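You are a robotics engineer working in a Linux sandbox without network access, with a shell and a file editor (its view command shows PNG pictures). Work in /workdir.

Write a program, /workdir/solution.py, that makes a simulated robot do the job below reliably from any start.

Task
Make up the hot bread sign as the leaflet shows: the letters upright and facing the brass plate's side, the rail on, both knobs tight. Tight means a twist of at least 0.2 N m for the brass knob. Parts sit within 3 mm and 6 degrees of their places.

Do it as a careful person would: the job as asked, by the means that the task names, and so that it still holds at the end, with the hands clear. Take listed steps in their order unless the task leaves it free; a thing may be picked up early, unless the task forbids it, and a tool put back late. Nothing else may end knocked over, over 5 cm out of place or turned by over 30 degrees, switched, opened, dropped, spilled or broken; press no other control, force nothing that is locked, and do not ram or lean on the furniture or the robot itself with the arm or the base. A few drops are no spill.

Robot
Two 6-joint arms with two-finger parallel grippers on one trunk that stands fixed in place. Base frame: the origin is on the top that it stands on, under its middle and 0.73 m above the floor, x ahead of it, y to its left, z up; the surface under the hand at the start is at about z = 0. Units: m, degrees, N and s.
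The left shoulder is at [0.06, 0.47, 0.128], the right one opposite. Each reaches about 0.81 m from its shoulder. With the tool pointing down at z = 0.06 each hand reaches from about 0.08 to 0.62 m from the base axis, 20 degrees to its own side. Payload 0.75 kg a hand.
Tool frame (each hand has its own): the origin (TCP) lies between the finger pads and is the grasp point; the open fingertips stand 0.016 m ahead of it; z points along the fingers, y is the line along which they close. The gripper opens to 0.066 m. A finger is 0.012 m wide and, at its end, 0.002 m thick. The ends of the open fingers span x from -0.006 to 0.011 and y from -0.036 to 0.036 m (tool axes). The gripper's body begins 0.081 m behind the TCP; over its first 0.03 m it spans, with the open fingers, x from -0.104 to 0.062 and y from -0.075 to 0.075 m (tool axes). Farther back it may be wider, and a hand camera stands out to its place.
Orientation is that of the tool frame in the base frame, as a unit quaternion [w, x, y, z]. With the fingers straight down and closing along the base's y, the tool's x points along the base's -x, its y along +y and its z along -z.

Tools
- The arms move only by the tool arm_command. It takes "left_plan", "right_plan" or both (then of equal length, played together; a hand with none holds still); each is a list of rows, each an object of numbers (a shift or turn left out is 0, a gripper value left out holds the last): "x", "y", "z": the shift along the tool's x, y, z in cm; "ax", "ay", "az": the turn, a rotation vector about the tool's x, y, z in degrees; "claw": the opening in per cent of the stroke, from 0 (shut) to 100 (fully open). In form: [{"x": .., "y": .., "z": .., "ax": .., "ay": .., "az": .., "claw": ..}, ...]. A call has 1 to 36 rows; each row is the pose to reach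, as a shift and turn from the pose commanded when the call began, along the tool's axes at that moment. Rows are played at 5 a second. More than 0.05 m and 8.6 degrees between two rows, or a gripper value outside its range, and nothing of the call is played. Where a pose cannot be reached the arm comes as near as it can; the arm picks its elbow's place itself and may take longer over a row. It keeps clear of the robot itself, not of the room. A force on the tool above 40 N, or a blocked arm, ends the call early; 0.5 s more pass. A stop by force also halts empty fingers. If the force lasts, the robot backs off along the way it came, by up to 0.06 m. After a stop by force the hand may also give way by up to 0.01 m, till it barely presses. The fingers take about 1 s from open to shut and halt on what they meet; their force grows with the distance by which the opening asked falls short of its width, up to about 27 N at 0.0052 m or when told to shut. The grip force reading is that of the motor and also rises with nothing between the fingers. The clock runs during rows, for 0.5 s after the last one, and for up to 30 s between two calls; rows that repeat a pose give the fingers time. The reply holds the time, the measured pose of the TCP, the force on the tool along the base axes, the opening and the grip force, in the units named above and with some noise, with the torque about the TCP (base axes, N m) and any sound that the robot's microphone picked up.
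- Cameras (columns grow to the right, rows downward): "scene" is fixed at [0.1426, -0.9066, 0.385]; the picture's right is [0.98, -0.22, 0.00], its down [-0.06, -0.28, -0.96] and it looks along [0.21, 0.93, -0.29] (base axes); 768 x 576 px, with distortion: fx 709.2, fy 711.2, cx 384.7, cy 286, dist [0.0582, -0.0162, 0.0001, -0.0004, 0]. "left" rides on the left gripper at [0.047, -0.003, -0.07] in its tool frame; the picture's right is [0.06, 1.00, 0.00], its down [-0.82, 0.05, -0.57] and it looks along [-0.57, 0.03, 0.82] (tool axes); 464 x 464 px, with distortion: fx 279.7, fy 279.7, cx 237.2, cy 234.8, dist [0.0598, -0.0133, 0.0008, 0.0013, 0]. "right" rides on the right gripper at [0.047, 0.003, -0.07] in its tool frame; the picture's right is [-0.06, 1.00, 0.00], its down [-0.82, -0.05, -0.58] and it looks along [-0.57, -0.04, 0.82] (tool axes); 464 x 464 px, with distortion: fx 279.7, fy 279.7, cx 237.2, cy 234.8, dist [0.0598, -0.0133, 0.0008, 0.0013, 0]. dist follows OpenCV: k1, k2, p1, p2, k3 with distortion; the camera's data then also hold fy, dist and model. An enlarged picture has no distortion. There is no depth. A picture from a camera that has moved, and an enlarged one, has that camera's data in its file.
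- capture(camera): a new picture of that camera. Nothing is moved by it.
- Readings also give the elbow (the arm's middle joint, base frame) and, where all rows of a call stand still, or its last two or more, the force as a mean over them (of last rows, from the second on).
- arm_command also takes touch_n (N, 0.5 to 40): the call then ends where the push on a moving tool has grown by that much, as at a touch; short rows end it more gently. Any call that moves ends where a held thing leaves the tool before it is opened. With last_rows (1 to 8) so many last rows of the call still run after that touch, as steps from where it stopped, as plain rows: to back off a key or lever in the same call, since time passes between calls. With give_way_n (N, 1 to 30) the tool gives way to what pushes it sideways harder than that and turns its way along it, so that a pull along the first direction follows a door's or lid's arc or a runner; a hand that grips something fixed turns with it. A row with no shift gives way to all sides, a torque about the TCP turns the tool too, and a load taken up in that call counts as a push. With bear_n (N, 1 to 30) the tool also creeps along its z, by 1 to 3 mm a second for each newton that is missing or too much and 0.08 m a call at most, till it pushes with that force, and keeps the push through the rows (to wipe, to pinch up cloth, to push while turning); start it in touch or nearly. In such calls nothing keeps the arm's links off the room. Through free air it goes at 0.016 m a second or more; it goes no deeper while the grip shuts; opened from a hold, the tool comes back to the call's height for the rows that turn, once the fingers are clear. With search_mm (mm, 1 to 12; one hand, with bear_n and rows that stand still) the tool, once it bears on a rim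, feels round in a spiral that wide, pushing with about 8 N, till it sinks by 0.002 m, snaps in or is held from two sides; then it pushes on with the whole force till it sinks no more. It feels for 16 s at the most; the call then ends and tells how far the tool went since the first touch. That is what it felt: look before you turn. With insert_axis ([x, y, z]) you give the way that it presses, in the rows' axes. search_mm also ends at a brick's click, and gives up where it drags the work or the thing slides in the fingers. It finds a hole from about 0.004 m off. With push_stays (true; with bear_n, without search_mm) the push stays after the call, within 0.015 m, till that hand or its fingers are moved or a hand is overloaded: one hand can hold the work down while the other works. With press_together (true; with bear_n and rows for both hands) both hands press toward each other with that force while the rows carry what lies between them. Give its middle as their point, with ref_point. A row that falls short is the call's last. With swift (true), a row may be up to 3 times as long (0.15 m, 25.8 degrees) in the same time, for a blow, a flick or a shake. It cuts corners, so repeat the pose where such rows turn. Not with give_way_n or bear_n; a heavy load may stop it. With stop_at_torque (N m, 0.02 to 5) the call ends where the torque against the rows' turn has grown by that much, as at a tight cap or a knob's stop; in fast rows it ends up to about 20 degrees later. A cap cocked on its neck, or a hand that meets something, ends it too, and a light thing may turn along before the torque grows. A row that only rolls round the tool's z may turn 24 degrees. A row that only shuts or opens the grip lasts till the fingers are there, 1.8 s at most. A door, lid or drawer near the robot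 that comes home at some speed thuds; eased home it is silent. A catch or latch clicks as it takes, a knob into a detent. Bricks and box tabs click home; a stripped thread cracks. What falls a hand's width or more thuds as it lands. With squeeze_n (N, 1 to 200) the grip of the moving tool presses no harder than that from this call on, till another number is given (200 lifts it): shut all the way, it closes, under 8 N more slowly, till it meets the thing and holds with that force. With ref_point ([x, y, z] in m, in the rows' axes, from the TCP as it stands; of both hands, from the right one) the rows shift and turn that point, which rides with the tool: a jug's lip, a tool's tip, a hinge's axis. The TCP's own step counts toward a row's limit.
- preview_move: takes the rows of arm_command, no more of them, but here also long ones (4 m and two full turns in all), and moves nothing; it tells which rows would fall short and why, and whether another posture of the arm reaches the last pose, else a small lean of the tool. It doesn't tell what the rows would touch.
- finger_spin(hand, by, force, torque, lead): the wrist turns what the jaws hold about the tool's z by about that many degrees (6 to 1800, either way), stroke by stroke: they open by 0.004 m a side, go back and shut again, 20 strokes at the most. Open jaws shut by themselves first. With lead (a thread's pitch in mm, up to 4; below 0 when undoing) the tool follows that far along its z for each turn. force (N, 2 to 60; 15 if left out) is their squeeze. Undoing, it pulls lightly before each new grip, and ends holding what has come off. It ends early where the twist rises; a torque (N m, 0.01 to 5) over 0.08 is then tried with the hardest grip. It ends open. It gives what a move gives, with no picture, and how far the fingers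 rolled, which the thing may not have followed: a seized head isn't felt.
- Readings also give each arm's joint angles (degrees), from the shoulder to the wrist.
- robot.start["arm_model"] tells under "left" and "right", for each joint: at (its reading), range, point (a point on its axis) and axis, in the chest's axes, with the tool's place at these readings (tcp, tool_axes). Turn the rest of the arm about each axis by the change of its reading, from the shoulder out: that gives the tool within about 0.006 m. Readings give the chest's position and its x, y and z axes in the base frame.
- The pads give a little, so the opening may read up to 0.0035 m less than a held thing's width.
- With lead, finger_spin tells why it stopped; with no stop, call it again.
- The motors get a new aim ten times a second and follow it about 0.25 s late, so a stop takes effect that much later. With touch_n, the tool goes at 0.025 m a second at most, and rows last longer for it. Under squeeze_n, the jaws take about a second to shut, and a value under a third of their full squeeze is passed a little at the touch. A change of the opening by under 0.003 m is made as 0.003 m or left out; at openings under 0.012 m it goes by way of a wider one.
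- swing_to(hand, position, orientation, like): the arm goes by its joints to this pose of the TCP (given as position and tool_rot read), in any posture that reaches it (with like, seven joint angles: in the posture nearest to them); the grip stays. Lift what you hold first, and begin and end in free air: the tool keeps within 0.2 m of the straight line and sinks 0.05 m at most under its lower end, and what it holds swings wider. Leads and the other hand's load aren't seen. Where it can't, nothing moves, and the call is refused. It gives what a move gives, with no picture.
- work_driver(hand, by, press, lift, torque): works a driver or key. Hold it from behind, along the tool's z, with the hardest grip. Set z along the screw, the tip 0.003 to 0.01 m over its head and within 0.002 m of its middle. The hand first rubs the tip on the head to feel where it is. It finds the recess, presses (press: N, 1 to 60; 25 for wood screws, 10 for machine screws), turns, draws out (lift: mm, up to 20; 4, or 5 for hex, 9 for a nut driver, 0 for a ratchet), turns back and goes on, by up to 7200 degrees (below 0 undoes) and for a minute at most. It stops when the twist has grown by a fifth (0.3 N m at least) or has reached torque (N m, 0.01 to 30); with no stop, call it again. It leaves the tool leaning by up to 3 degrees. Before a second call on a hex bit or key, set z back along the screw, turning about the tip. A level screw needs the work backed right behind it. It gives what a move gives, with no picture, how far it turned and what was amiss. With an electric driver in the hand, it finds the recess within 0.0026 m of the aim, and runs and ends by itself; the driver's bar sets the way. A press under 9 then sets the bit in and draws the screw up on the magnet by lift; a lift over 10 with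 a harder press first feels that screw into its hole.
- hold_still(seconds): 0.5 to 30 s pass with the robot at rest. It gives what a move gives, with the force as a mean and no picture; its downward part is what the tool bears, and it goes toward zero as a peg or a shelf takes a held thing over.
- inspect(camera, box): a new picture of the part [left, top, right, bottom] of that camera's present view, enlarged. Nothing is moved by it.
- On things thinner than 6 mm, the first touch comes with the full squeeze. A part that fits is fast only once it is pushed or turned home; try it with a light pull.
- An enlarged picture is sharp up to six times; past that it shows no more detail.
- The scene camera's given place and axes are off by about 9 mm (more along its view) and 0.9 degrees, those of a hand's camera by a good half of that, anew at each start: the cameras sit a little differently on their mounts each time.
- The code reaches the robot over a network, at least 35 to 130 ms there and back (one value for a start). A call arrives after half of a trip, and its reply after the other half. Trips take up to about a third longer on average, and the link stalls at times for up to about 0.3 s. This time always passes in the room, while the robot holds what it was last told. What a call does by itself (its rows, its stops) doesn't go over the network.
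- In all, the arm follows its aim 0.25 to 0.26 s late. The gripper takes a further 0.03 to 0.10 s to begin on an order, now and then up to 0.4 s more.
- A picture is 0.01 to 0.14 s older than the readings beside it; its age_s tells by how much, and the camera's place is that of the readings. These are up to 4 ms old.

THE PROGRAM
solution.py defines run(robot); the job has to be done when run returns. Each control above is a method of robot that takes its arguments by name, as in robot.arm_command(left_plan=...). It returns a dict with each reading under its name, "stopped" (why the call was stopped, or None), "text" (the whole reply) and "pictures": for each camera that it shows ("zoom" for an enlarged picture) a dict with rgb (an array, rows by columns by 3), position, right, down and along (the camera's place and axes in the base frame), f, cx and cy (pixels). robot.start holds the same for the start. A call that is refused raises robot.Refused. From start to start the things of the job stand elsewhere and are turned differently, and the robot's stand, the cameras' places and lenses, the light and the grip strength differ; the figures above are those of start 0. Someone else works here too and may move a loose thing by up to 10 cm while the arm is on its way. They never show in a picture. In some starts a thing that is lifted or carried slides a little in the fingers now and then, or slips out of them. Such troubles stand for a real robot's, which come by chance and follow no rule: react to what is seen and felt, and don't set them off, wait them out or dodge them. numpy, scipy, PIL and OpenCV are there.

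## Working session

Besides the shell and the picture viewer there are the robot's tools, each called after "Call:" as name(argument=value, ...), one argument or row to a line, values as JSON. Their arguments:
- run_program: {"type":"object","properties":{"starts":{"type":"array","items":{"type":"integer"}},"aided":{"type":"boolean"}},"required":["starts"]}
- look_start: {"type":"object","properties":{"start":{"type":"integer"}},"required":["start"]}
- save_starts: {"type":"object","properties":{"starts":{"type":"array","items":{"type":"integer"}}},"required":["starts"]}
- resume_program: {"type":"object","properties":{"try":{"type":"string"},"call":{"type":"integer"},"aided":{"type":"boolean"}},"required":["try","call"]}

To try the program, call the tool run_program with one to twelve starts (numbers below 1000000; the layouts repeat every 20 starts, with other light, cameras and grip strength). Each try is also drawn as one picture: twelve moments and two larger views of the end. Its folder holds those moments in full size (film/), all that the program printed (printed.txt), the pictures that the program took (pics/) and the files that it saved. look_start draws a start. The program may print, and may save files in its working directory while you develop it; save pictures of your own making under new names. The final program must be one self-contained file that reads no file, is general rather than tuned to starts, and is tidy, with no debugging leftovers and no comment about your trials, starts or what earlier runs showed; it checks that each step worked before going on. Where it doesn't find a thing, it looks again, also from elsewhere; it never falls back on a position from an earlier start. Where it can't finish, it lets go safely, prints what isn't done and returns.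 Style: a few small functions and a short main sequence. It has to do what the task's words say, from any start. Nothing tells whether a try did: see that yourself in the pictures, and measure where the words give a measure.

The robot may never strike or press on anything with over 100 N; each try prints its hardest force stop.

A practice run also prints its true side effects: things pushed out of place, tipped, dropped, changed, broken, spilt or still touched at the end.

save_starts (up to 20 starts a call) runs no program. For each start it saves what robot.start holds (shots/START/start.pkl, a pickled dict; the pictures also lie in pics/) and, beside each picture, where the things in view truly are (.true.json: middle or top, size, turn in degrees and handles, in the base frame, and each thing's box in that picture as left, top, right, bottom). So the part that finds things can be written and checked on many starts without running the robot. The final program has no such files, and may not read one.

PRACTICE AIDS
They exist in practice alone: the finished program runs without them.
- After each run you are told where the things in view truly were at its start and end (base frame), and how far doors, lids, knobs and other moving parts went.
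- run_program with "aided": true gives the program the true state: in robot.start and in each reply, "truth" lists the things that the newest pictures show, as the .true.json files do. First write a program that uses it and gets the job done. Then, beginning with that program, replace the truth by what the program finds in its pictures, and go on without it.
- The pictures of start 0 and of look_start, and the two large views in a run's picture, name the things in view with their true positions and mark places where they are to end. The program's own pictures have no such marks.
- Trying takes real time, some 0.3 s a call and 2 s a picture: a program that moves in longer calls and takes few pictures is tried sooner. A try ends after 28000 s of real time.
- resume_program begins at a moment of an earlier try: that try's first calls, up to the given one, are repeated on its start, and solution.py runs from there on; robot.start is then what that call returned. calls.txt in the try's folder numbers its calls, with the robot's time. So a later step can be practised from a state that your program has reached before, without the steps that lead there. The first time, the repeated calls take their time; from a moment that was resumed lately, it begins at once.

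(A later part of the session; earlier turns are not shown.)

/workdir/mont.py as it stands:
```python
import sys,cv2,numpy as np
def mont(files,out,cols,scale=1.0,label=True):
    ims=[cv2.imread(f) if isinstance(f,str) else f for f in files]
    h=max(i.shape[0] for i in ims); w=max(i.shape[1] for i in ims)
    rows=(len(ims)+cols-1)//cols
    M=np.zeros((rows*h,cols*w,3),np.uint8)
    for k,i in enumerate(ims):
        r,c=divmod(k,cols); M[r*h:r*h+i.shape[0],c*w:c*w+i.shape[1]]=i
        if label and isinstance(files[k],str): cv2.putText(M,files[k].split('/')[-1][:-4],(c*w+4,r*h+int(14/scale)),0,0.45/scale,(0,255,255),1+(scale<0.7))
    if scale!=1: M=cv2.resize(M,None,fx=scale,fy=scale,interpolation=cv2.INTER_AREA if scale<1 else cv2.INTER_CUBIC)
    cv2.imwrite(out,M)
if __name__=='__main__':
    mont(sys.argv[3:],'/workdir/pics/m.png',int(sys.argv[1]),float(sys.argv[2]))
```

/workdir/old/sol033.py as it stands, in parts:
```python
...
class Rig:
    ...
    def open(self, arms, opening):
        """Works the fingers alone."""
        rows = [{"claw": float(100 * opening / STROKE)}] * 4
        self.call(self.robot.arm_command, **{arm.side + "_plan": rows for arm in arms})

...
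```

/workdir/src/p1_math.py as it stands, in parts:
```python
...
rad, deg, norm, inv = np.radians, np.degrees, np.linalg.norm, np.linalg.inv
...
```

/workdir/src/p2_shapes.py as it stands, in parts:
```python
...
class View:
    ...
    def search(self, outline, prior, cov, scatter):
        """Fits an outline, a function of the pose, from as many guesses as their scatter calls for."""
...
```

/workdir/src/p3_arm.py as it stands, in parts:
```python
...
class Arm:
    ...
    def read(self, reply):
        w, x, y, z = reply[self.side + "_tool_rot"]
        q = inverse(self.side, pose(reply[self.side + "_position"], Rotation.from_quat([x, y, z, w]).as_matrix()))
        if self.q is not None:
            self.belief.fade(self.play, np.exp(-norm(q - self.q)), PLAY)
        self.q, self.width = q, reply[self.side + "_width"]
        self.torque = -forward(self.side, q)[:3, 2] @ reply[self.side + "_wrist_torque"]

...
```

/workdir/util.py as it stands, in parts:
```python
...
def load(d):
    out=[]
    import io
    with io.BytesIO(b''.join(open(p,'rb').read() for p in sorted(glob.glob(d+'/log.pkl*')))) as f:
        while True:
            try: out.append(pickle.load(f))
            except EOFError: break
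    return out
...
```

View /workdir/pics/m.png

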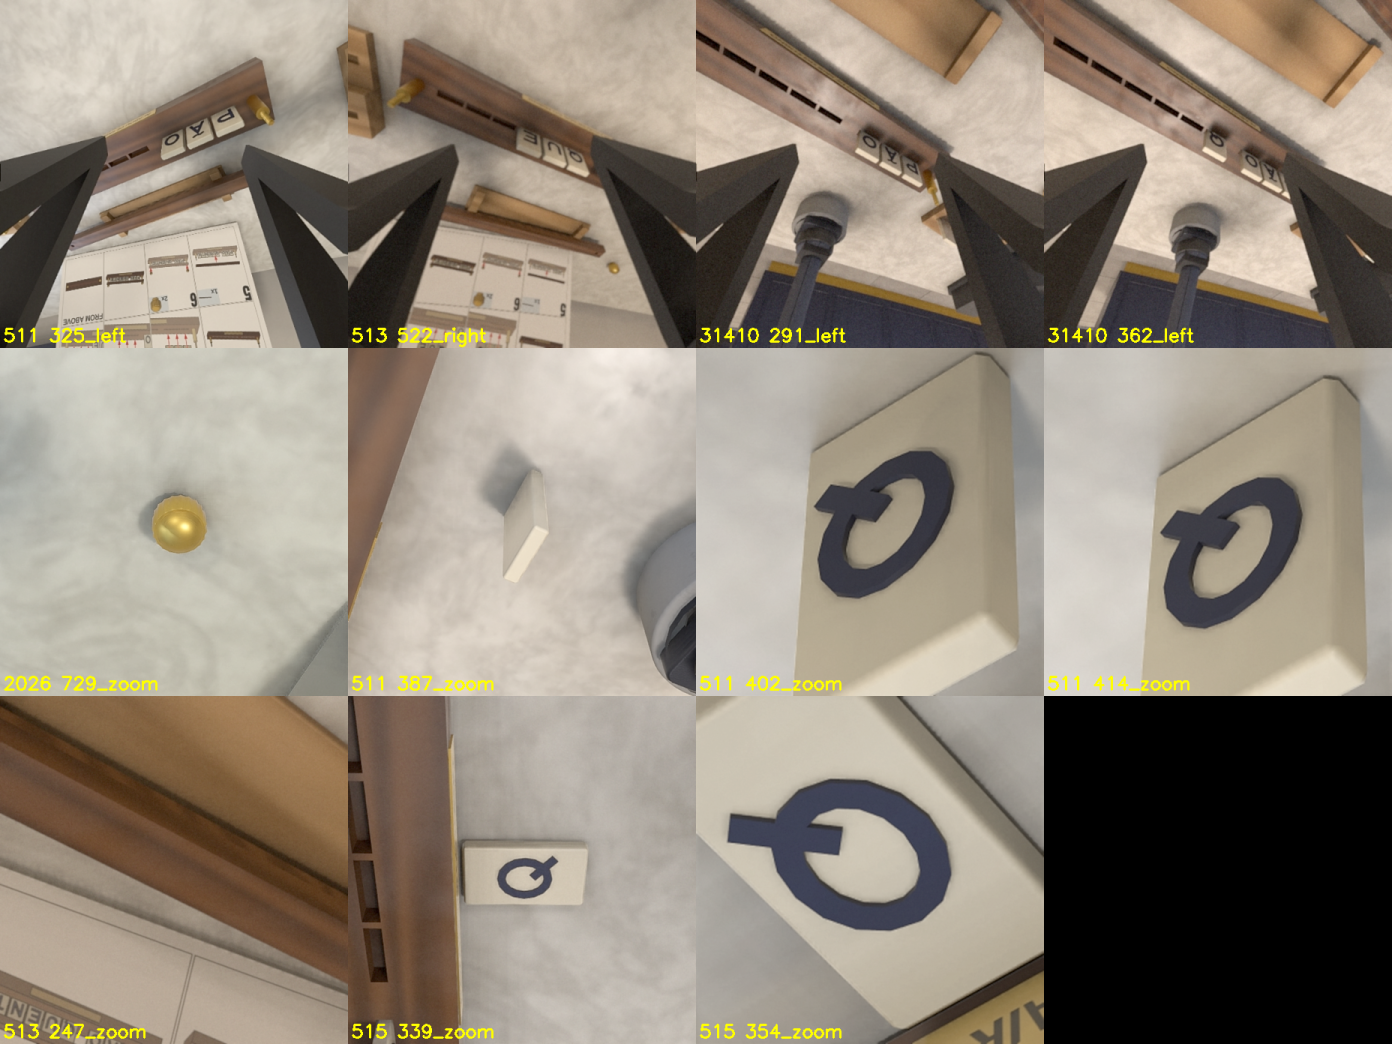

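```bash
cd /workdir && python3 - <<'E'
import glob,json,cv2,numpy as np
from mont import mont
num=lambda f:int(f.split('/')[-1].split('_')[0]); out=[]
def add(s,f):
    im=cv2.resize(cv2.imread(f),(464,464)); im=(255*(im/255)**.8).astype(np.uint8); cv2.putText(im,s+' '+f.split('/')[-1][:-4],(4,455),0,1,(0,255,255),2); out.append(im)
for s,a,b,n in (('515',280,338,9),('511',335,386,8)):
    F=[f for f in sorted(glob.glob(f'runs/052_start{s}/pics/*t.png'),key=num) if a<num(f)<b]
    print(s,[(num(f),round(json.load(open(f[:-4]+'.json'))['position'][2],2)) for f in F])
    for f in F[-n-1:-1]: add(s,f)
p=np.array([.253,-.015,.045]); C=[]
for f in sorted(glob.glob('runs/052_start515/pics/*t.json'),key=num):
    c=json.load(open(f)); d=p-np.array(c['position']); r=np.linalg.norm(d)
    if abs(c['position'][2]-.29)<.025 and d@c['along']/r>.82 and .1<np.linalg.norm(d[:2])<.23 and abs(d@c['right'])<.03: C.append(f)
add('515',C[-1][:-5]+'.png')
mont(out,'pics/m.png',6,.55)
E
```

```text
515 [(297, 0.27), (299, 0.17), (305, 0.2), (310, 0.19), (312, 0.16), (316, 0.14), (318, 0.19), (326, 0.29), (329, 0.4), (334, 0.4)]
511 [(343, 0.26), (345, 0.17), (351, 0.19), (356, 0.19), (358, 0.15), (362, 0.14), (364, 0.18), (372, 0.29), (377, 0.4), (382, 0.4)]
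```

View /workdir/pics/m.png

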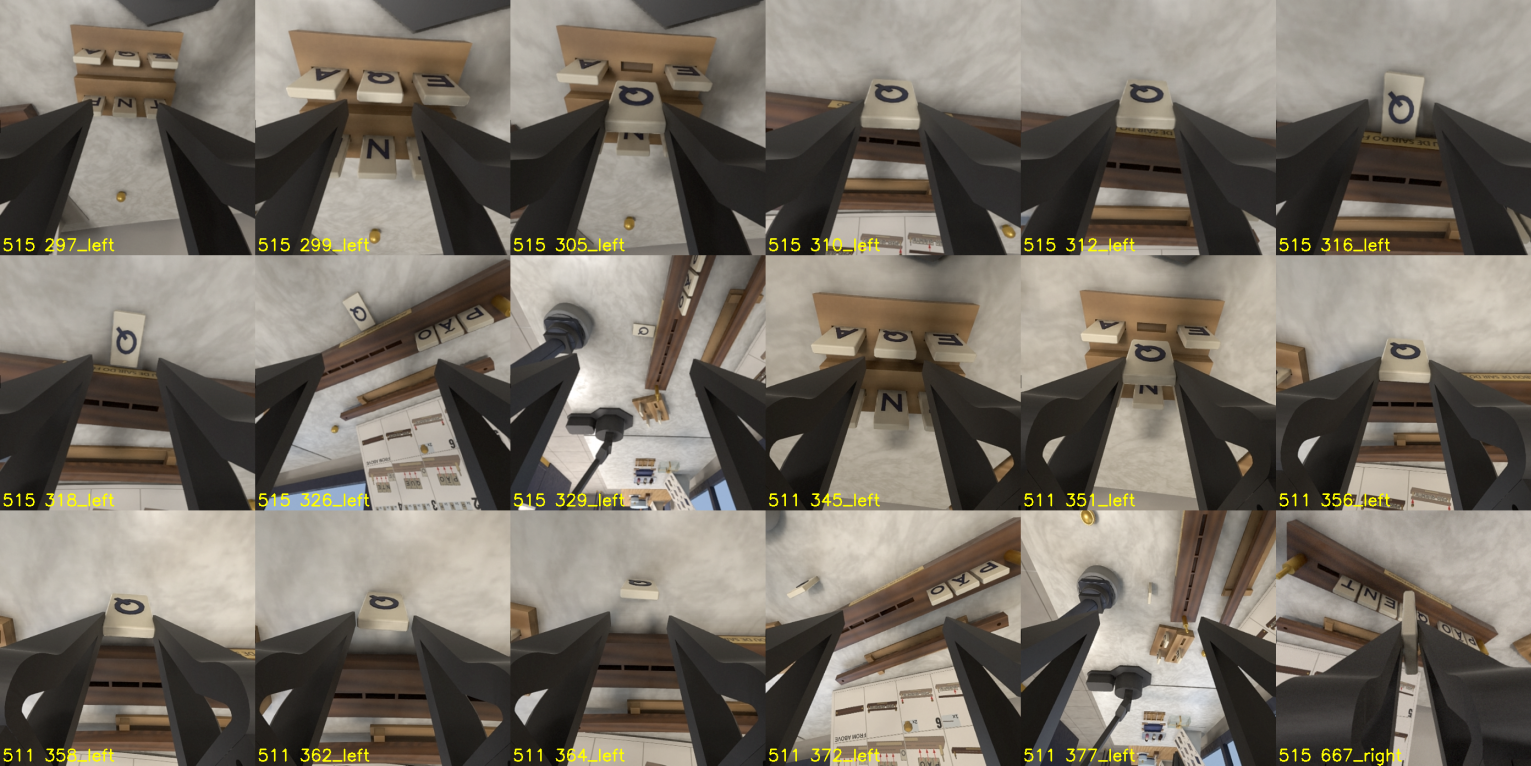

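```bash
cd /workdir && python3 - <<'E'
import glob,re,os
n=0
for d in sorted(glob.glob('runs/0[2345]*')):
    if not os.path.exists(d+'/dev.txt'): continue
    L=open(d+'/dev.txt').read().split('\n')
    for i,l in enumerate(L):
        if 'ROUTE tile' in l and re.search(r"'\[-?0\. -?3\. 58\.\]",l):
            j=next((k for k in range(i+1,len(L)) if re.search('ROUTE|MEET|PLUCK|TROUBLE',L[k])),len(L)-1)
            seg=L[i:j+1]; lg=[x for x in seg if 'let go at' in x]; held=[re.findall(r'\[([^\]]*)\]',x)[-1] for x in seg if 'sees tile' in x and re.search(r'\[-?1[78]\d\.\d? ',x)]
            n+=1; print(d[5:],l.split()[3],'held',held[-1:] ,re.findall(r'\[([^\]]*)\]',lg[0])[1:] if lg else '', 'TROUBLE '+L[j][-30:] if 'TROUBLE' in L[j] else '')
print(n)
E
```

```text
021_start115 Q held ['179.5 0.1 -89.6'] ['-0.3 -0. -56.2', '(0.0308, [-0.3, -1.9, 6.8'] 
023_start115 Q held ['-0.4 0.4 -149.4'] ['-0.1 0. -56.2', '(0.0308, [1.6, -8.1, 14.1'] 
028_start133 U held ['-177.9 -0.1 -90. '] ['0. 0.1 9.6', '(0.0308, [3.2, 8.4, 3.7'] 
028_start137 E held ['-179.7 0.1 -90. '] ['-0.1 -0.1 -21.5', '(0.0311, [-0.9, 2.5, -5.1'] TROUBLE  cannot tell how the tile lies
030_start115 Q held ['-0.8 0.3 -149.7'] ['0.2 -0.1 -55.9', '(0.0308, [3.3, -11.3, 16.0'] 
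033_start152 E held ['179.9 0.1 -89.8'] ['0.5 -0.2 -60.8', '(0.0357, [-0.7, -2.7, -4.3'] 
036_start187 Q held ['179.9 0.1 -89.7'] ['0. -0.1 -65. ', '(0.0309, [0.1, -8.4, 13.0'] 
036_start190 Q held ['179.8 0.1 -90. '] ['-0. 0.2 4.6', '(0.0309, [1.6, -8.0, 15.0'] 
036_start195 P held ['-0.1 0.6 -89.8'] ['-0.1 0.1 4. ', '(0.0307, [1.4, 1.9, 8.3'] 
036_start197 Q held ['180. 0. -89.9'] ['0.1 -0.1 -7. ', '(0.0307, [1.3, -9.6, 14.9'] 
037_start177 Q held ['177.2 0.3 -89.8'] ['-0.1 -0.4 -7. ', '(0.0308, [-0.6, 6.0, 11.3'] 
037_start190 Q held [] ['-0. 0. 4.7', '(0.0309, [0.0, -1.7, 10.6'] 
037_start195 P held ['-0.2 0.3 -90. '] ['0.2 0.2 4. ', '(0.0307, [3.3, 13.4, 18.2'] 
037_start195 Q held ['0.9 1.2 -89.4'] ['0.1 -0.1 4.1', '(0.0307, [5.0, -6.6, 15.5'] 
037_start197 Q held ['174.4 -0.1 -90.1'] ['-0.1 0.2 -6.9', '(0.0307, [0.0, -7.7, 14.5'] 
038_start211 Q held ['179.8 0.2 -89.8'] ['-0. -0.2 -2.9', '(0.031, [-1.0, -4.1, 13.2'] 
038_start211 E held ['179.8 0.2 -90.2'] ['-0.2 -0.2 27.2', '(0.031, [1.4, -2.1, 11.9'] 
038_start215 Q held ['179.8 -0. -89.7'] ['0.2 -0.3 -55.7', '(0.0308, [1.6, -10.8, 15.5'] 
038_start217 Q held ['179.9 0.3 -90. '] ['-0.1 0. -7.3', '(0.031, [1.9, -6.3, 14.0'] 
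046_start187 Q held ['180. 0. -89.9'] ['0.1 0. -64.5', '(0.0309, [1.7, -9.5, 12.9'] 
046_start310 Q held ['179.4 0. -90. '] ['-0.1 -0.3 4.9', '(0.0309, [-0.4, 2.8, 6.0'] 
046_start331 Q held ['-179.9 0.3 -90. '] ['-0. -0.1 -2.7', '(0.0308, [1.5, -6.4, 15.5'] 
046_start331 E held ['179.5 0.2 -89.9'] ['-0.1 -0.2 -2.5', '(0.0308, [2.6, -8.8, 16.9'] 
049_start187 Q held ['-180. 0.2 -89.8'] ['-0.1 0.1 -4.6', '(0.0309, [1.9, -4.0, 14.1'] 
050_start407 Q held ['-180. 0. -89.9'] ['-0.4 0.1 -64.4', '(0.031, [-0.6, -3.1, 12.4'] 
050_start410 Q held ['179.3 -0.2 -90.3'] ['0. -0.2 4.8', '(0.0308, [-1.3, 1.2, 8.3'] 
050_start411 Q held ['179.8 0.2 -90. '] ['-0.1 -0.1 27.1', '(0.031, [-0.3, -4.3, 11.8'] 
050_start411 E held ['179.3 0.1 -90.2'] ['-0.1 -0.2 27.2', '(0.031, [2.2, -5.0, 12.0'] 
050_start415 Q held ['-0.4 0.1 -150.3'] ['-0.1 -0. -55.7', '(0.0307, [-1.0, 4.2, 8.0'] 
050_start417 Q held ['-179.9 0.2 -90. '] ['-0. -0.3 -6.8', '(0.0309, [3.7, -9.0, 15.2'] 
051_start430 Q held ['-179.9 0.2 -89.9'] ['0.1 0. 4.6', '(0.0308, [2.0, -2.0, 8.9'] 
31
```

Call:
run_program(
  starts=[600,601,602,603,604,612,616,619,8815,47231,260450,777777],
)

```text
start 600: the program ran to its end; ended at 1181 s after 995 calls; force stops 0; side effects: none; picture: runs/053_start600/film.png
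truly, at the start (base frame, m): sign base middle [0.291, 0.0, 0.048], turned -84.0 degrees; letter e tile middle [0.231, 0.373, 0.035], turned -67.0 degrees; letter q tile middle [0.249, 0.33, 0.035], turned -67.0 degrees; letter t tile middle [0.286, 0.396, 0.055], turned -67.0 degrees; letter n tile middle [0.304, 0.354, 0.055], turned -67.0 degrees; letter u tile middle [0.227, -0.301, 0.035], turned -85.0 degrees; letter p tile middle [0.231, -0.347, 0.035], turned -85.0 degrees; letter o tile middle [0.287, -0.296, 0.055], turned -85.0 degrees; letter e tile middle [0.29, -0.342, 0.055], turned -85.0 degrees; accented letter a tile middle [0.294, -0.388, 0.055], turned -85.0 degrees; sign rail middle [0.438, -0.003, 0.026], turned -89.0 degrees; brass knob middle [0.512, 0.215, 0.013], turned -165.0 degrees; brass knob middle [0.52, -0.387, 0.013], turned -123.0 degrees; letter block middle [0.261, -0.345, 0.018], turned -85.0 degrees; letter r tile middle [0.234, -0.393, 0.035], turned -85.0 degrees; letter f tile middle [0.322, 0.312, 0.055], turned -67.0 degrees
truly, at the end (base frame, m): sign base middle [0.29, 0.0, 0.048], turned -84.0 degrees; letter e tile middle [0.305, -0.154, 0.045], turned -84.0 degrees; letter q tile middle [0.287, 0.025, 0.045], turned -84.0 degrees; letter t tile middle [0.301, -0.118, 0.045], turned -84.0 degrees; letter n tile middle [0.298, -0.083, 0.045], turned -84.0 degrees; letter u tile middle [0.291, -0.01, 0.045], turned -84.0 degrees; letter p tile middle [0.275, 0.155, 0.045], turned -84.0 degrees; letter o tile middle [0.282, 0.083, 0.045], turned -84.0 degrees; letter e tile middle [0.295, -0.047, 0.045], turned -85.0 degrees; accented letter a tile middle [0.279, 0.119, 0.045], turned -84.0 degrees; sign rail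 middle [0.291, 0.0, 0.078], turned -84.0 degrees; brass knob middle [0.272, 0.192, 0.098], turned 129.0 degrees; brass knob middle [0.309, -0.191, 0.098], turned -131.0 degrees; letter f tile middle [0.323, 0.312, 0.055], turned -67.0 degrees; letter block middle [0.277, 0.342, 0.018], turned -67.0 degrees; letter r tile middle [0.236, -0.393, 0.035], turned -86.0 degrees

start 601: the program ran to its end; ended at 1244 s after 1024 calls; force stops 0; side effects: none; picture: runs/053_start601/film.png
truly, at the start (base frame, m): sign base middle [0.266, 0.045, 0.048], turned -74.0 degrees; letter e tile middle [0.357, 0.423, 0.035], turned -90.0 degrees; letter q tile middle [0.357, 0.377, 0.035], turned -90.0 degrees; letter t tile middle [0.417, 0.423, 0.055], turned -90.0 degrees; letter n tile middle [0.417, 0.377, 0.055], turned -90.0 degrees; letter u tile middle [0.18, -0.256, 0.035], turned -81.0 degrees; letter p tile middle [0.187, -0.302, 0.035], turned -81.0 degrees; letter o tile middle [0.239, -0.247, 0.055], turned -81.0 degrees; letter e tile middle [0.246, -0.293, 0.055], turned -81.0 degrees; accented letter a tile middle [0.253, -0.338, 0.055], turned -81.0 degrees; sign rail middle [0.436, 0.031, 0.026], turned -99.0 degrees; brass knob middle [0.181, 0.416, 0.013], turned 164.0 degrees; brass knob middle [0.512, -0.254, 0.013], turned -27.0 degrees; rail rest middle [0.436, 0.031, 0.009], turned -99.0 degrees; letter block middle [0.217, -0.297, 0.018], turned -81.0 degrees; letter f tile middle [0.417, 0.331, 0.055], turned -90.0 degrees
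truly, at the end (base frame, m): sign base middle [0.265, 0.045, 0.048], turned -74.0 degrees; letter e tile middle [0.307, -0.105, 0.045], turned -74.0 degrees; letter q tile middle [0.258, 0.068, 0.045], turned -74.0 degrees; letter t tile middle [0.297, -0.07, 0.045], turned -74.0 degrees; letter n tile middle [0.287, -0.035, 0.045], turned -74.0 degrees; letter u tile middle [0.268, 0.034, 0.045], turned -75.0 degrees; letter p tile middle [0.222, 0.194, 0.045], turned -74.0 degrees; letter o tile middle [0.242, 0.124, 0.045], turned -74.0 degrees; letter e tile middle [0.278, 0.0, 0.045], turned -74.0 degrees; accented letter a tile middle [0.232, 0.159, 0.045], turned -73.0 degrees; sign rail middle [0.265, 0.044, 0.078], turned -74.0 degrees; brass knob middle [0.212, 0.23, 0.098], turned 79.0 degrees; brass knob middle [0.318, -0.14, 0.098], turned 159.0 degrees; letter r tile middle [0.194, -0.347, 0.035], turned -82.0 degrees; letter a tile middle [0.357, 0.331, 0.035], turned -90.0 degrees; letter f tile middle [0.417, 0.331, 0.055], turned -90.0 degrees

start 602: the program ran to its end; ended at 1191 s after 913 calls; force stops 0; side effects: none; picture: runs/053_start602/film.png
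truly, at the start (base frame, m): sign base middle [0.25, 0.021, 0.048], turned 73.0 degrees; letter e tile middle [0.307, 0.442, 0.035], turned -79.0 degrees; letter q tile middle [0.316, 0.397, 0.035], turned -79.0 degrees; letter t tile middle [0.366, 0.453, 0.055], turned -79.0 degrees; letter n tile middle [0.375, 0.408, 0.055], turned -79.0 degrees; letter u tile middle [0.376, -0.315, 0.035], turned -53.0 degrees; letter p tile middle [0.403, -0.352, 0.035], turned -53.0 degrees; letter o tile middle [0.424, -0.279, 0.055], turned -53.0 degrees; letter e tile middle [0.451, -0.316, 0.055], turned -53.0 degrees; accented letter a tile middle [0.479, -0.353, 0.055], turned -53.0 degrees; sign rail middle [0.417, 0.07, 0.026], turned -88.0 degrees; brass knob middle [0.498, 0.157, 0.013], turned 89.0 degrees; brass knob middle [0.185, -0.422, 0.013], turned 96.0 degrees; letter block middle [0.346, 0.402, 0.018], turned -79.0 degrees; letter f tile middle [0.383, 0.362, 0.055], turned -79.0 degrees; letter a tile middle [0.324, 0.351, 0.035], turned -79.0 degrees
truly, at the end (base frame, m): sign base middle [0.247, 0.017, 0.048], turned 73.0 degrees; letter u tile middle [0.251, 0.027, 0.045], turned 74.0 degrees; letter p tile middle [0.203, -0.132, 0.045], turned 73.0 degrees; letter o tile middle [0.224, -0.063, 0.045], turned 73.0 degrees; letter e tile middle [0.292, 0.165, 0.045], turned 73.0 degrees; accented letter a tile middle [0.214, -0.097, 0.045], turned 74.0 degrees; sign rail middle [0.247, 0.017, 0.078], turned -107.0 degrees; brass knob middle [0.302, 0.201, 0.098], turned 151.0 degrees; brass knob middle [0.192, -0.167, 0.098], turned -82.0 degrees; letter f tile middle [0.384, 0.363, 0.055], turned -79.0 degrees; letter a tile middle [0.325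, 0.351, 0.035], turned -79.0 degrees; letter block middle [0.346, 0.402, 0.018], turned -79.0 degrees; letter r tile middle [0.431, -0.388, 0.035], turned -54.0 degrees; letter block middle [0.428, -0.333, 0.018], turned -54.0 degrees

start 603: the program ran to its end; ended at 1150 s after 918 calls; force stops 0; side effects: none; picture: runs/053_start603/film.png
truly, at the start (base frame, m): sign base middle [0.232, 0.102, 0.048], turned -92.0 degrees; letter e tile middle [0.238, 0.479, 0.035], turned -93.0 degrees; letter q tile middle [0.235, 0.433, 0.035], turned -93.0 degrees; letter t tile middle [0.298, 0.476, 0.055], turned -93.0 degrees; letter n tile middle [0.295, 0.43, 0.055], turned -93.0 degrees; letter u tile middle [0.188, -0.16, 0.035], turned -99.0 degrees; letter p tile middle [0.181, -0.206, 0.035], turned -99.0 degrees; letter o tile middle [0.247, -0.17, 0.055], turned -99.0 degrees; letter e tile middle [0.24, -0.215, 0.055], turned -99.0 degrees; accented letter a tile middle [0.232, -0.261, 0.055], turned -99.0 degrees; sign rail middle [0.379, 0.06, 0.026], turned -80.0 degrees; brass knob middle [0.401, 0.536, 0.013], turned -167.0 degrees; brass knob middle [0.382, -0.205, 0.013], turned 154.0 degrees; rail rest middle [0.379, 0.06, 0.009], turned -80.0 degrees; letter f tile middle [0.293, 0.384, 0.055], turned -93.0 degrees; letter block middle [0.211, -0.211, 0.018], turned -99.0 degrees
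truly, at the end (base frame, m): sign base middle [0.229, 0.102, 0.048], turned -92.0 degrees; letter e tile middle [0.224, -0.053, 0.045], turned -92.0 degrees; letter q tile middle [0.229, 0.128, 0.045], turned -92.0 degrees; letter t tile middle [0.225, -0.017, 0.045], turned -92.0 degrees; letter n tile middle [0.226, 0.019, 0.045], turned -92.0 degrees; letter u tile middle [0.228, 0.092, 0.045], turned -92.0 degrees; letter p tile middle [0.233, 0.257, 0.045], turned -92.0 degrees; letter o tile middle [0.231, 0.186, 0.045], turned -92.0 degrees; letter e tile middle [0.227, 0.055, 0.045], turned -92.0 degrees; accented letter a tile middle [0.232, 0.221, 0.045], turned -92.0 degrees; sign rail middle [0.228, 0.102, 0.077], turned -92.0 degrees; brass knob middle [0.235, 0.294, 0.098], turned 118.0 degrees; brass knob middle [0.223, -0.09, 0.098], turned 134.0 degrees; letter f tile middle [0.293, 0.384, 0.055], turned -93.0 degrees; letter a tile middle [0.233, 0.388, 0.035], turned -93.0 degrees; letter block middle [0.266, 0.432, 0.018], turned -93.0 degrees

start 604: the program ran to its end; ended at 1135 s after 920 calls; force stops 0; side effects: none; picture: runs/053_start604/film.png
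truly, at the start (base frame, m): sign base middle [0.232, -0.029, 0.048], turned 73.0 degrees; letter e tile middle [0.285, 0.371, 0.035], turned -71.0 degrees; letter q tile middle [0.3, 0.328, 0.035], turned -71.0 degrees; letter t tile middle [0.342, 0.391, 0.055], turned -71.0 degrees; letter n tile middle [0.357, 0.348, 0.055], turned -71.0 degrees; letter u tile middle [0.248, -0.339, 0.035], turned -58.0 degrees; letter p tile middle [0.273, -0.378, 0.035], turned -58.0 degrees; letter o tile middle [0.299, -0.307, 0.055], turned -58.0 degrees; letter e tile middle [0.324, -0.346, 0.055], turned -58.0 degrees; accented letter a tile middle [0.348, -0.385, 0.055], turned -58.0 degrees; sign rail middle [0.421, 0.022, 0.026], turned -89.0 degrees; brass knob middle [0.498, -0.085, 0.013], turned -80.0 degrees; brass knob middle [0.54, -0.297, 0.013], turned -136.0 degrees; letter r tile middle [0.298, -0.417, 0.035], turned -58.0 degrees; letter block middle [0.299, -0.362, 0.018], turned -58.0 degrees; letter block middle [0.329, 0.338, 0.018], turned -71.0 degrees
truly, at the end (base frame, m): sign base middle [0.226, -0.034, 0.048], turned 73.0 degrees; letter e tile middle [0.241, 0.011, 0.045], turned 73.0 degrees; letter q tile middle [0.219, -0.058, 0.045], turned 73.0 degrees; letter t tile middle [0.262, 0.079, 0.045], turned 73.0 degrees; letter n tile middle [0.252, 0.045, 0.045], turned 73.0 degrees; letter u tile middle [0.23, -0.024, 0.045], turned 72.0 degrees; letter p tile middle [0.181, -0.182, 0.045], turned 73.0 degrees; letter o tile middle [0.202, -0.114, 0.045], turned 73.0 degrees; letter e tile middle [0.273, 0.113, 0.045], turned 73.0 degrees; accented letter a tile middle [0.192, -0.148, 0.045], turned 73.0 degrees; sign rail middle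 [0.226, -0.035, 0.077], turned -107.0 degrees; brass knob middle [0.283, 0.149, 0.098], turned -54.0 degrees; brass knob middle [0.169, -0.218, 0.098], turned 15.0 degrees; letter r tile middle [0.298, -0.417, 0.035], turned -58.0 degrees; letter block middle [0.3, -0.361, 0.018], turned -58.0 degrees; letter f tile middle [0.373, 0.304, 0.055], turned -70.0 degrees

start 612: the program ran to its end; ended at 1197 s after 1002 calls; force stops 0; side effects: none; picture: runs/053_start612/film.png
truly, at the start (base frame, m): sign base middle [0.276, -0.008, 0.048], turned -89.0 degrees; letter e tile middle [0.204, 0.417, 0.035], turned -74.0 degrees; letter q tile middle [0.217, 0.373, 0.035], turned -74.0 degrees; letter t tile middle [0.262, 0.434, 0.055], turned -74.0 degrees; letter n tile middle [0.274, 0.389, 0.055], turned -74.0 degrees; letter u tile middle [0.21, -0.319, 0.035], turned -88.0 degrees; letter p tile middle [0.212, -0.365, 0.035], turned -88.0 degrees; letter o tile middle [0.27, -0.317, 0.055], turned -88.0 degrees; letter e tile middle [0.272, -0.363, 0.055], turned -88.0 degrees; accented letter a tile middle [0.274, -0.409, 0.055], turned -88.0 degrees; sign rail middle [0.172, -0.028, 0.008], turned 88.0 degrees; brass knob middle [0.357, 0.268, 0.013], turned -25.0 degrees; brass knob middle [0.495, -0.268, 0.013], turned -13.0 degrees; rail rest middle [0.38, 0.02, 0.009], turned -90.0 degrees; leaflet middle [0.532, 0.033, 0.133], turned -91.0 degrees; letter block middle [0.243, -0.364, 0.018], turned -88.0 degrees
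truly, at the end (base frame, m): sign base middle [0.274, -0.007, 0.048], turned -89.0 degrees; letter e tile middle [0.275, -0.162, 0.045], turned -90.0 degrees; letter q tile middle [0.273, 0.018, 0.045], turned -89.0 degrees; letter t tile middle [0.275, -0.126, 0.045], turned -89.0 degrees; letter n tile middle [0.274, -0.09, 0.045], turned -89.0 degrees; letter u tile middle [0.273, -0.018, 0.045], turned -89.0 degrees; letter p tile middle [0.272, 0.148, 0.045], turned -90.0 degrees; letter o tile middle [0.272, 0.076, 0.045], turned -90.0 degrees; letter e tile middle [0.274, -0.055, 0.045], turned -90.0 degrees; accented letter a tile middle [0.272, 0.112, 0.045], turned -90.0 degrees; sign rail middle [0.274, -0.007, 0.078], turned 91.0 degrees; brass knob middle [0.272, 0.185, 0.099], turned -94.0 degrees; brass knob middle [0.276, -0.199, 0.098], turned 128.0 degrees; letter r tile middle [0.215, -0.411, 0.035], turned -88.0 degrees; letter f tile middle [0.288, 0.345, 0.055], turned -75.0 degrees; letter block middle [0.247, 0.382, 0.018], turned -75.0 degrees

start 616: the program ran to its end; ended at 1146 s after 899 calls; force stops 0; side effects: none; picture: runs/053_start616/film.png
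truly, at the start (base frame, m): sign base middle [0.215, 0.05, 0.048], turned 72.0 degrees; letter e tile middle [0.377, 0.428, 0.035], turned -77.0 degrees; letter q tile middle [0.387, 0.383, 0.035], turned -77.0 degrees; letter t tile middle [0.435, 0.442, 0.055], turned -77.0 degrees; letter n tile middle [0.446, 0.397, 0.055], turned -77.0 degrees; letter u tile middle [0.257, -0.235, 0.035], turned -104.0 degrees; letter p tile middle [0.246, -0.279, 0.035], turned -104.0 degrees; letter o tile middle [0.315, -0.249, 0.055], turned -104.0 degrees; letter e tile middle [0.304, -0.294, 0.055], turned -104.0 degrees; accented letter a tile middle [0.293, -0.338, 0.055], turned -104.0 degrees; sign rail middle [0.419, 0.039, 0.026], turned -93.0 degrees; brass knob middle [0.185, 0.37, 0.013], turned 18.0 degrees; brass knob middle [0.574, -0.258, 0.013], turned -48.0 degrees; rail rest middle [0.419, 0.039, 0.009], turned -93.0 degrees; letter block middle [0.275, -0.287, 0.018], turned -104.0 degrees; letter r tile middle [0.235, -0.324, 0.035], turned -104.0 degrees
truly, at the end (base frame, m): sign base middle [0.21, 0.04, 0.048], turned 73.0 degrees; letter e tile middle [0.224, 0.085, 0.045], turned 73.0 degrees; letter q tile middle [0.203, 0.016, 0.045], turned 73.0 degrees; letter t tile middle [0.246, 0.154, 0.045], turned 72.0 degrees; letter n tile middle [0.235, 0.119, 0.045], turned 73.0 degrees; letter u tile middle [0.214, 0.05, 0.045], turned 73.0 degrees; letter p tile middle [0.165, -0.108, 0.045], turned 73.0 degrees; letter o tile middle [0.186, -0.039, 0.045], turned 73.0 degrees; letter e tile middle [0.257, 0.188, 0.045], turned 73.0 degrees; accented letter a tile middle [0.175, -0.074, 0.045], turned 73.0 degrees; sign rail middle [0.21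, 0.039, 0.078], turned -107.0 degrees; brass knob middle [0.267, 0.223, 0.098], turned 75.0 degrees; brass knob middle [0.153, -0.144, 0.098], turned -167.0 degrees; letter r tile middle [0.236, -0.324, 0.035], turned -104.0 degrees; letter a tile middle [0.398, 0.338, 0.035], turned -77.0 degrees; letter f tile middle [0.456, 0.352, 0.055], turned -77.0 degrees

start 619: the program ran to its end; ended at 1283 s after 1008 calls; force stops 0; side effects: none; picture: runs/053_start619/film.png
truly, at the start (base frame, m): sign base middle [0.245, 0.0, 0.048], turned -79.0 degrees; letter e tile middle [0.16, 0.351, 0.035], turned -62.0 degrees; letter q tile middle [0.182, 0.31, 0.035], turned -62.0 degrees; letter t tile middle [0.213, 0.379, 0.055], turned -62.0 degrees; letter n tile middle [0.235, 0.339, 0.055], turned -62.0 degrees; letter u tile middle [0.283, -0.285, 0.035], turned -113.0 degrees; letter p tile middle [0.265, -0.327, 0.035], turned -113.0 degrees; letter o tile middle [0.338, -0.309, 0.055], turned -113.0 degrees; letter e tile middle [0.32, -0.351, 0.055], turned -113.0 degrees; accented letter a tile middle [0.302, -0.393, 0.055], turned -113.0 degrees; sign rail middle [0.464, 0.093, 0.008], turned -91.0 degrees; brass knob middle [0.428, 0.361, 0.013], turned 173.0 degrees; brass knob middle [0.416, -0.288, 0.013], turned -138.0 degrees; rail rest middle [0.402, 0.06, 0.009], turned -94.0 degrees; letter r tile middle [0.246, -0.369, 0.035], turned -113.0 degrees; leaflet middle [0.607, -0.026, 0.133], turned -94.0 degrees
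truly, at the end (base frame, m): sign base middle [0.244, 0.001, 0.048], turned -79.0 degrees; letter e tile middle [0.272, -0.151, 0.045], turned -79.0 degrees; letter q tile middle [0.239, 0.026, 0.045], turned -79.0 degrees; letter t tile middle [0.265, -0.115, 0.045], turned -79.0 degrees; letter n tile middle [0.259, -0.08, 0.045], turned -79.0 degrees; letter u tile middle [0.245, -0.01, 0.045], turned -79.0 degrees; letter p tile middle [0.214, 0.154, 0.045], turned -79.0 degrees; letter o tile middle [0.228, 0.083, 0.045], turned -79.0 degrees; letter e tile middle [0.252, -0.045, 0.045], turned -79.0 degrees; accented letter a tile middle [0.221, 0.118, 0.045], turned -79.0 degrees; sign rail middle [0.243, 0.002, 0.077], turned -79.0 degrees; brass knob middle [0.208, 0.19, 0.098], turned 108.0 degrees; brass knob middle [0.279, -0.187, 0.098], turned -142.0 degrees; letter f tile middle [0.257, 0.298, 0.055], turned -62.0 degrees; letter block middle [0.209, 0.325, 0.018], turned -62.0 degrees; letter r tile middle [0.248, -0.37, 0.035], turned -113.0 degrees

start 8815: the program ran to its end; ended at 1365 s after 1098 calls; force stops 0; side effects: none; picture: runs/053_start8815/film.png
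truly, at the start (base frame, m): sign base middle [0.256, -0.005, 0.048], turned -94.0 degrees; letter e tile middle [0.202, 0.439, 0.035], turned -105.0 degrees; letter q tile middle [0.19, 0.395, 0.035], turned -105.0 degrees; letter t tile middle [0.26, 0.423, 0.055], turned -105.0 degrees; letter n tile middle [0.248, 0.379, 0.055], turned -105.0 degrees; letter u tile middle [0.194, -0.322, 0.035], turned -69.0 degrees; letter p tile middle [0.211, -0.364, 0.035], turned -69.0 degrees; letter o tile middle [0.25, -0.3, 0.055], turned -69.0 degrees; letter e tile middle [0.267, -0.342, 0.055], turned -69.0 degrees; accented letter a tile middle [0.284, -0.385, 0.055], turned -69.0 degrees; sign rail middle [0.405, -0.036, 0.026], turned -90.0 degrees; brass knob middle [0.547, 0.297, 0.013], turned -4.0 degrees; brass knob middle [0.47, -0.346, 0.013], turned -41.0 degrees; letter r tile middle [0.228, -0.407, 0.035], turned -69.0 degrees; letter f tile middle [0.235, 0.334, 0.055], turned -105.0 degrees; letter block middle [0.239, -0.353, 0.018], turned -69.0 degrees
truly, at the end (base frame, m): sign base middle [0.254, -0.005, 0.048], turned -94.0 degrees; sign rail middle [0.255, -0.005, 0.077], turned -94.0 degrees; brass knob middle [0.269, 0.187, 0.098], turned -23.0 degrees; brass knob middle [0.24, -0.196, 0.098], turned -92.0 degrees; letter r tile middle [0.228, -0.407, 0.035], turned -68.0 degrees; letter f tile middle [0.236, 0.335, 0.055], turned -106.0 degrees; letter block middle [0.219, 0.387, 0.018], turned -106.0 degrees; letter a tile middle [0.178, 0.351, 0.035], turned -106.0 degrees; letter block middle [0.24, -0.353, 0.018], turned -68.0 degrees
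Setback: the rail is no longer where it was

start 47231: the program ran to its end; ended at 1612 s after 1259 calls; force stops 0; side effects: none; picture: runs/053_start47231/film.png
truly, at the start (base frame, m): sign base middle [0.227, 0.121, 0.048], turned -87.0 degrees; letter e tile middle [0.215, 0.541, 0.035], turned -79.0 degrees; letter q tile middle [0.224, 0.496, 0.035], turned -79.0 degrees; letter n tile middle [0.283, 0.507, 0.055], turned -79.0 degrees; letter u tile middle [0.194, -0.157, 0.035], turned -100.0 degrees; letter p tile middle [0.186, -0.202, 0.035], turned -100.0 degrees; letter o tile middle [0.253, -0.167, 0.055], turned -100.0 degrees; letter e tile middle [0.245, -0.212, 0.055], turned -100.0 degrees; accented letter a tile middle [0.237, -0.258, 0.055], turned -100.0 degrees; sign rail middle [0.351, 0.103, 0.026], turned 94.0 degrees; brass knob middle [0.001, 0.143, 0.013], turned -117.0 degrees; brass knob middle [0.357, -0.248, 0.013], turned 91.0 degrees; rail rest middle [0.358, 0.122, 0.009], turned -86.0 degrees; letter block middle [0.216, -0.207, 0.018], turned -100.0 degrees; letter r tile middle [0.178, -0.248, 0.035], turned -100.0 degrees; leaflet middle [0.54, 0.02, 0.133], turned -96.0 degrees
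truly, at the end (base frame, m): sign base middle [0.227, 0.122, 0.048], turned -87.0 degrees; letter e tile middle [0.235, -0.033, 0.045], turned -87.0 degrees; letter q tile middle [0.225, 0.147, 0.045], turned -87.0 degrees; letter t tile middle [0.233, 0.003, 0.045], turned -87.0 degrees; letter n tile middle [0.231, 0.039, 0.045], turned -87.0 degrees; letter u tile middle [0.227, 0.111, 0.045], turned -87.0 degrees; letter p tile middle [0.218, 0.277, 0.045], turned -87.0 degrees; letter o tile middle [0.222, 0.204, 0.045], turned -87.0 degrees; letter e tile middle [0.228, 0.075, 0.045], turned -87.0 degrees; accented letter a tile middle [0.22, 0.24, 0.045], turned -86.0 degrees; sign rail middle [0.227, 0.121, 0.078], turned 93.0 degrees; brass knob middle [0.216, 0.314, 0.098], turned 174.0 degrees; brass knob middle [0.237, -0.07, 0.098], turned 4.0 degrees; letter f tile middle [0.293, 0.462, 0.055], turned -80.0 degrees; letter block middle [0.255, 0.502, 0.018], turned -80.0 degrees; letter r tile middle [0.178, -0.248, 0.035], turned -100.0 degrees
Setback: the tile is no longer where it was

start 260450: the program ran to its end; ended at 1350 s after 1103 calls; force stops 0; side effects: none; picture: runs/053_start260450/film.png
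truly, at the start (base frame, m): sign base middle [0.21, 0.089, 0.048], turned 85.0 degrees; letter e tile middle [0.231, 0.483, 0.035], turned -106.0 degrees; letter q tile middle [0.219, 0.439, 0.035], turned -106.0 degrees; letter t tile middle [0.289, 0.467, 0.055], turned -106.0 degrees; letter n tile middle [0.276, 0.423, 0.055], turned -106.0 degrees; letter u tile middle [0.107, -0.211, 0.035], turned -103.0 degrees; letter p tile middle [0.097, -0.256, 0.035], turned -103.0 degrees; letter o tile middle [0.165, -0.225, 0.055], turned -103.0 degrees; letter e tile middle [0.155, -0.27, 0.055], turned -103.0 degrees; accented letter a tile middle [0.145, -0.315, 0.055], turned -103.0 degrees; sign rail middle [0.415, 0.058, 0.013], turned -95.0 degrees; brass knob middle [0.368, 0.38, 0.013], turned -139.0 degrees; brass knob middle [0.253, -0.33, 0.013], turned 149.0 degrees; rail rest middle [0.346, 0.068, 0.009], turned -89.0 degrees; leaflet middle [0.555, 0.131, 0.133], turned -88.0 degrees; letter block middle [0.126, -0.263, 0.018], turned -103.0 degrees
truly, at the end (base frame, m): sign base middle [0.209, 0.09, 0.048], turned 86.0 degrees; letter e tile middle [0.213, 0.137, 0.045], turned 86.0 degrees; letter q tile middle [0.207, 0.065, 0.045], turned 86.0 degrees; letter t tile middle [0.218, 0.209, 0.045], turned 86.0 degrees; letter n tile middle [0.215, 0.173, 0.045], turned 86.0 degrees; letter u tile middle [0.21, 0.101, 0.045], turned 86.0 degrees; letter p tile middle [0.197, -0.065, 0.045], turned 86.0 degrees; letter o tile middle [0.202, 0.008, 0.045], turned 86.0 degrees; accented letter a tile middle [0.2, -0.029, 0.045], turned 86.0 degrees; sign rail middle [0.208, 0.09, 0.077], turned -94.0 degrees; brass knob middle [0.223, 0.281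, 0.098], turned 144.0 degrees; brass knob middle [0.194, -0.101, 0.098], turned 104.0 degrees; letter f tile middle [0.265, 0.378, 0.055], turned -106.0 degrees; letter a tile middle [0.207, 0.394, 0.035], turned -106.0 degrees; letter block middle [0.248, 0.431, 0.018], turned -106.0 degrees; letter block middle [0.127, -0.263, 0.018], turned -103.0 degrees

start 777777: the program ran to its end; ended at 1868 s after 1408 calls; force stops 0; side effects: none; picture: runs/053_start777777/film.png
truly, at the start (base frame, m): sign base middle [0.203, 0.032, 0.048], turned -83.0 degrees; letter e tile middle [0.212, 0.414, 0.035], turned -105.0 degrees; letter q tile middle [0.201, 0.37, 0.035], turned -105.0 degrees; letter t tile middle [0.271, 0.399, 0.055], turned -105.0 degrees; letter n tile middle [0.259, 0.354, 0.055], turned -105.0 degrees; letter u tile middle [0.146, -0.256, 0.035], turned -78.0 degrees; letter p tile middle [0.156, -0.301, 0.035], turned -78.0 degrees; letter o tile middle [0.205, -0.244, 0.055], turned -78.0 degrees; letter e tile middle [0.215, -0.288, 0.055], turned -78.0 degrees; accented letter a tile middle [0.224, -0.333, 0.055], turned -78.0 degrees; sign rail middle [0.34, 0.044, 0.008], turned 86.0 degrees; brass knob middle [0.513, 0.404, 0.013], turned 160.0 degrees; brass knob middle [0.522, -0.35, 0.013], turned -44.0 degrees; rail rest middle [0.392, 0.076, 0.009], turned -94.0 degrees; leaflet middle [0.586, 0.078, 0.133], turned -79.0 degrees; letter block middle [0.186, -0.295, 0.018], turned -78.0 degrees
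truly, at the end (base frame, m): sign base middle [0.202, 0.031, 0.048], turned -84.0 degrees; letter e tile middle [0.219, -0.123, 0.045], turned -84.0 degrees; letter q tile middle [0.199, 0.056, 0.045], turned -83.0 degrees; letter t tile middle [0.215, -0.088, 0.045], turned -84.0 degrees; letter n tile middle [0.211, -0.052, 0.045], turned -84.0 degrees; letter u tile middle [0.203, 0.02, 0.045], turned -83.0 degrees; letter p tile middle [0.184, 0.185, 0.045], turned -84.0 degrees; letter o tile middle [0.192, 0.114, 0.045], turned -84.0 degrees; letter e tile middle [0.207, -0.016, 0.045], turned -84.0 degrees; accented letter a tile middle [0.188, 0.149, 0.045], turned -84.0 degrees; sign rail middle [0.202, 0.031, 0.078], turned 96.0 degrees; brass knob middle [0.181, 0.222, 0.098], turned 70.0 degrees; brass knob middle [0.223, -0.16, 0.098], turned -83.0 degrees; letter f tile middle [0.248, 0.31, 0.055], turned -105.0 degrees; letter block middle [0.231, 0.362, 0.018], turned -105.0 degrees; letter r tile middle [0.167, -0.346, 0.035], turned -78.0 degrees
Setback: the knob is nowhere to be seen
```

```bash
cd /workdir && cat > hid5.py <<'E'
import sys,glob,json,cv2,numpy as np
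from mont import mont
B=[('602',(.25,.021,73),.011),('602',(.25,.021,73),.119),('8815',(.254,-.005,-94),-.083),('8815',(.254,-.005,-94),.047),('8815',(.254,-.005,-94),.155),('260450',(.209,.09,86),.155)]
out=[]; num=lambda f:int(f.split('/')[-1].split('_')[0])
def add(s,f):
    im=cv2.resize(cv2.imread(f),(464,464)); im=(255*(im/255)**.7).astype(np.uint8); cv2.putText(im,s+' '+f.split('/')[-1][:-4],(4,455),0,.9,(0,255,255),2); out.append(im)
for s,(x,y,a),u in B:
    ax=np.array([np.cos(np.radians(a)),np.sin(np.radians(a)),0]); p=np.array([x,y,.045])+u*ax; back=np.array([-ax[1],ax[0],0])
    C=[]
    for f in sorted(glob.glob(f'runs/053_start{s}/pics/*t.json'),key=num):
        c=json.load(open(f)); d=p-np.array(c['position']); r=np.linalg.norm(d)
        if num(f)>130 and abs(c['position'][2]-.29)<.025 and d@c['along']/r>.82 and .1<np.linalg.norm(d[:2])<.23 and abs(d@c['right'])<.04 and d@c['down']<0 and d@back>0: C.append(f)
    add(s,C[-1][:-5]+'.png')
for d in sorted(glob.glob('runs/053_*')):
    Z=sorted(glob.glob(d+'/pics/*zoom*.png'),key=num); print(d[14:],[num(f) for f in Z])
    if d.endswith('47231'):
        z=[f for f in Z if num(f)>250][0]; add('47231',z)
        F=[f for f in sorted(glob.glob(d+'/pics/*t.png'),key=num) if num(f)<num(z) and json.load(open(f[:-4]+'.json'))['position'][2]<.275]
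        for f in F[-3:]: add('47231',f)
mont(out,'pics/m.png',5,.66)
E
python3 hid5.py
```

```text
260450 [15, 20, 113, 120, 127]
47231 [15, 20, 123, 130, 137, 414, 420, 424, 429, 433, 437, 441, 471, 477, 482, 486, 490, 543, 548, 552, 556]
600 [18, 112, 119, 126]
601 [18, 26, 116, 121, 128]
602 [18, 26, 112, 116, 123]
603 [15, 20, 99, 106, 113]
604 [18, 26, 108, 115, 122]
612 [18, 105, 112, 119]
616 [18, 26, 100, 105, 112]
619 [18, 26, 117, 121, 128]
777777 [15, 20, 341, 574, 580]
8815 [15, 182, 186, 193, 694]
```

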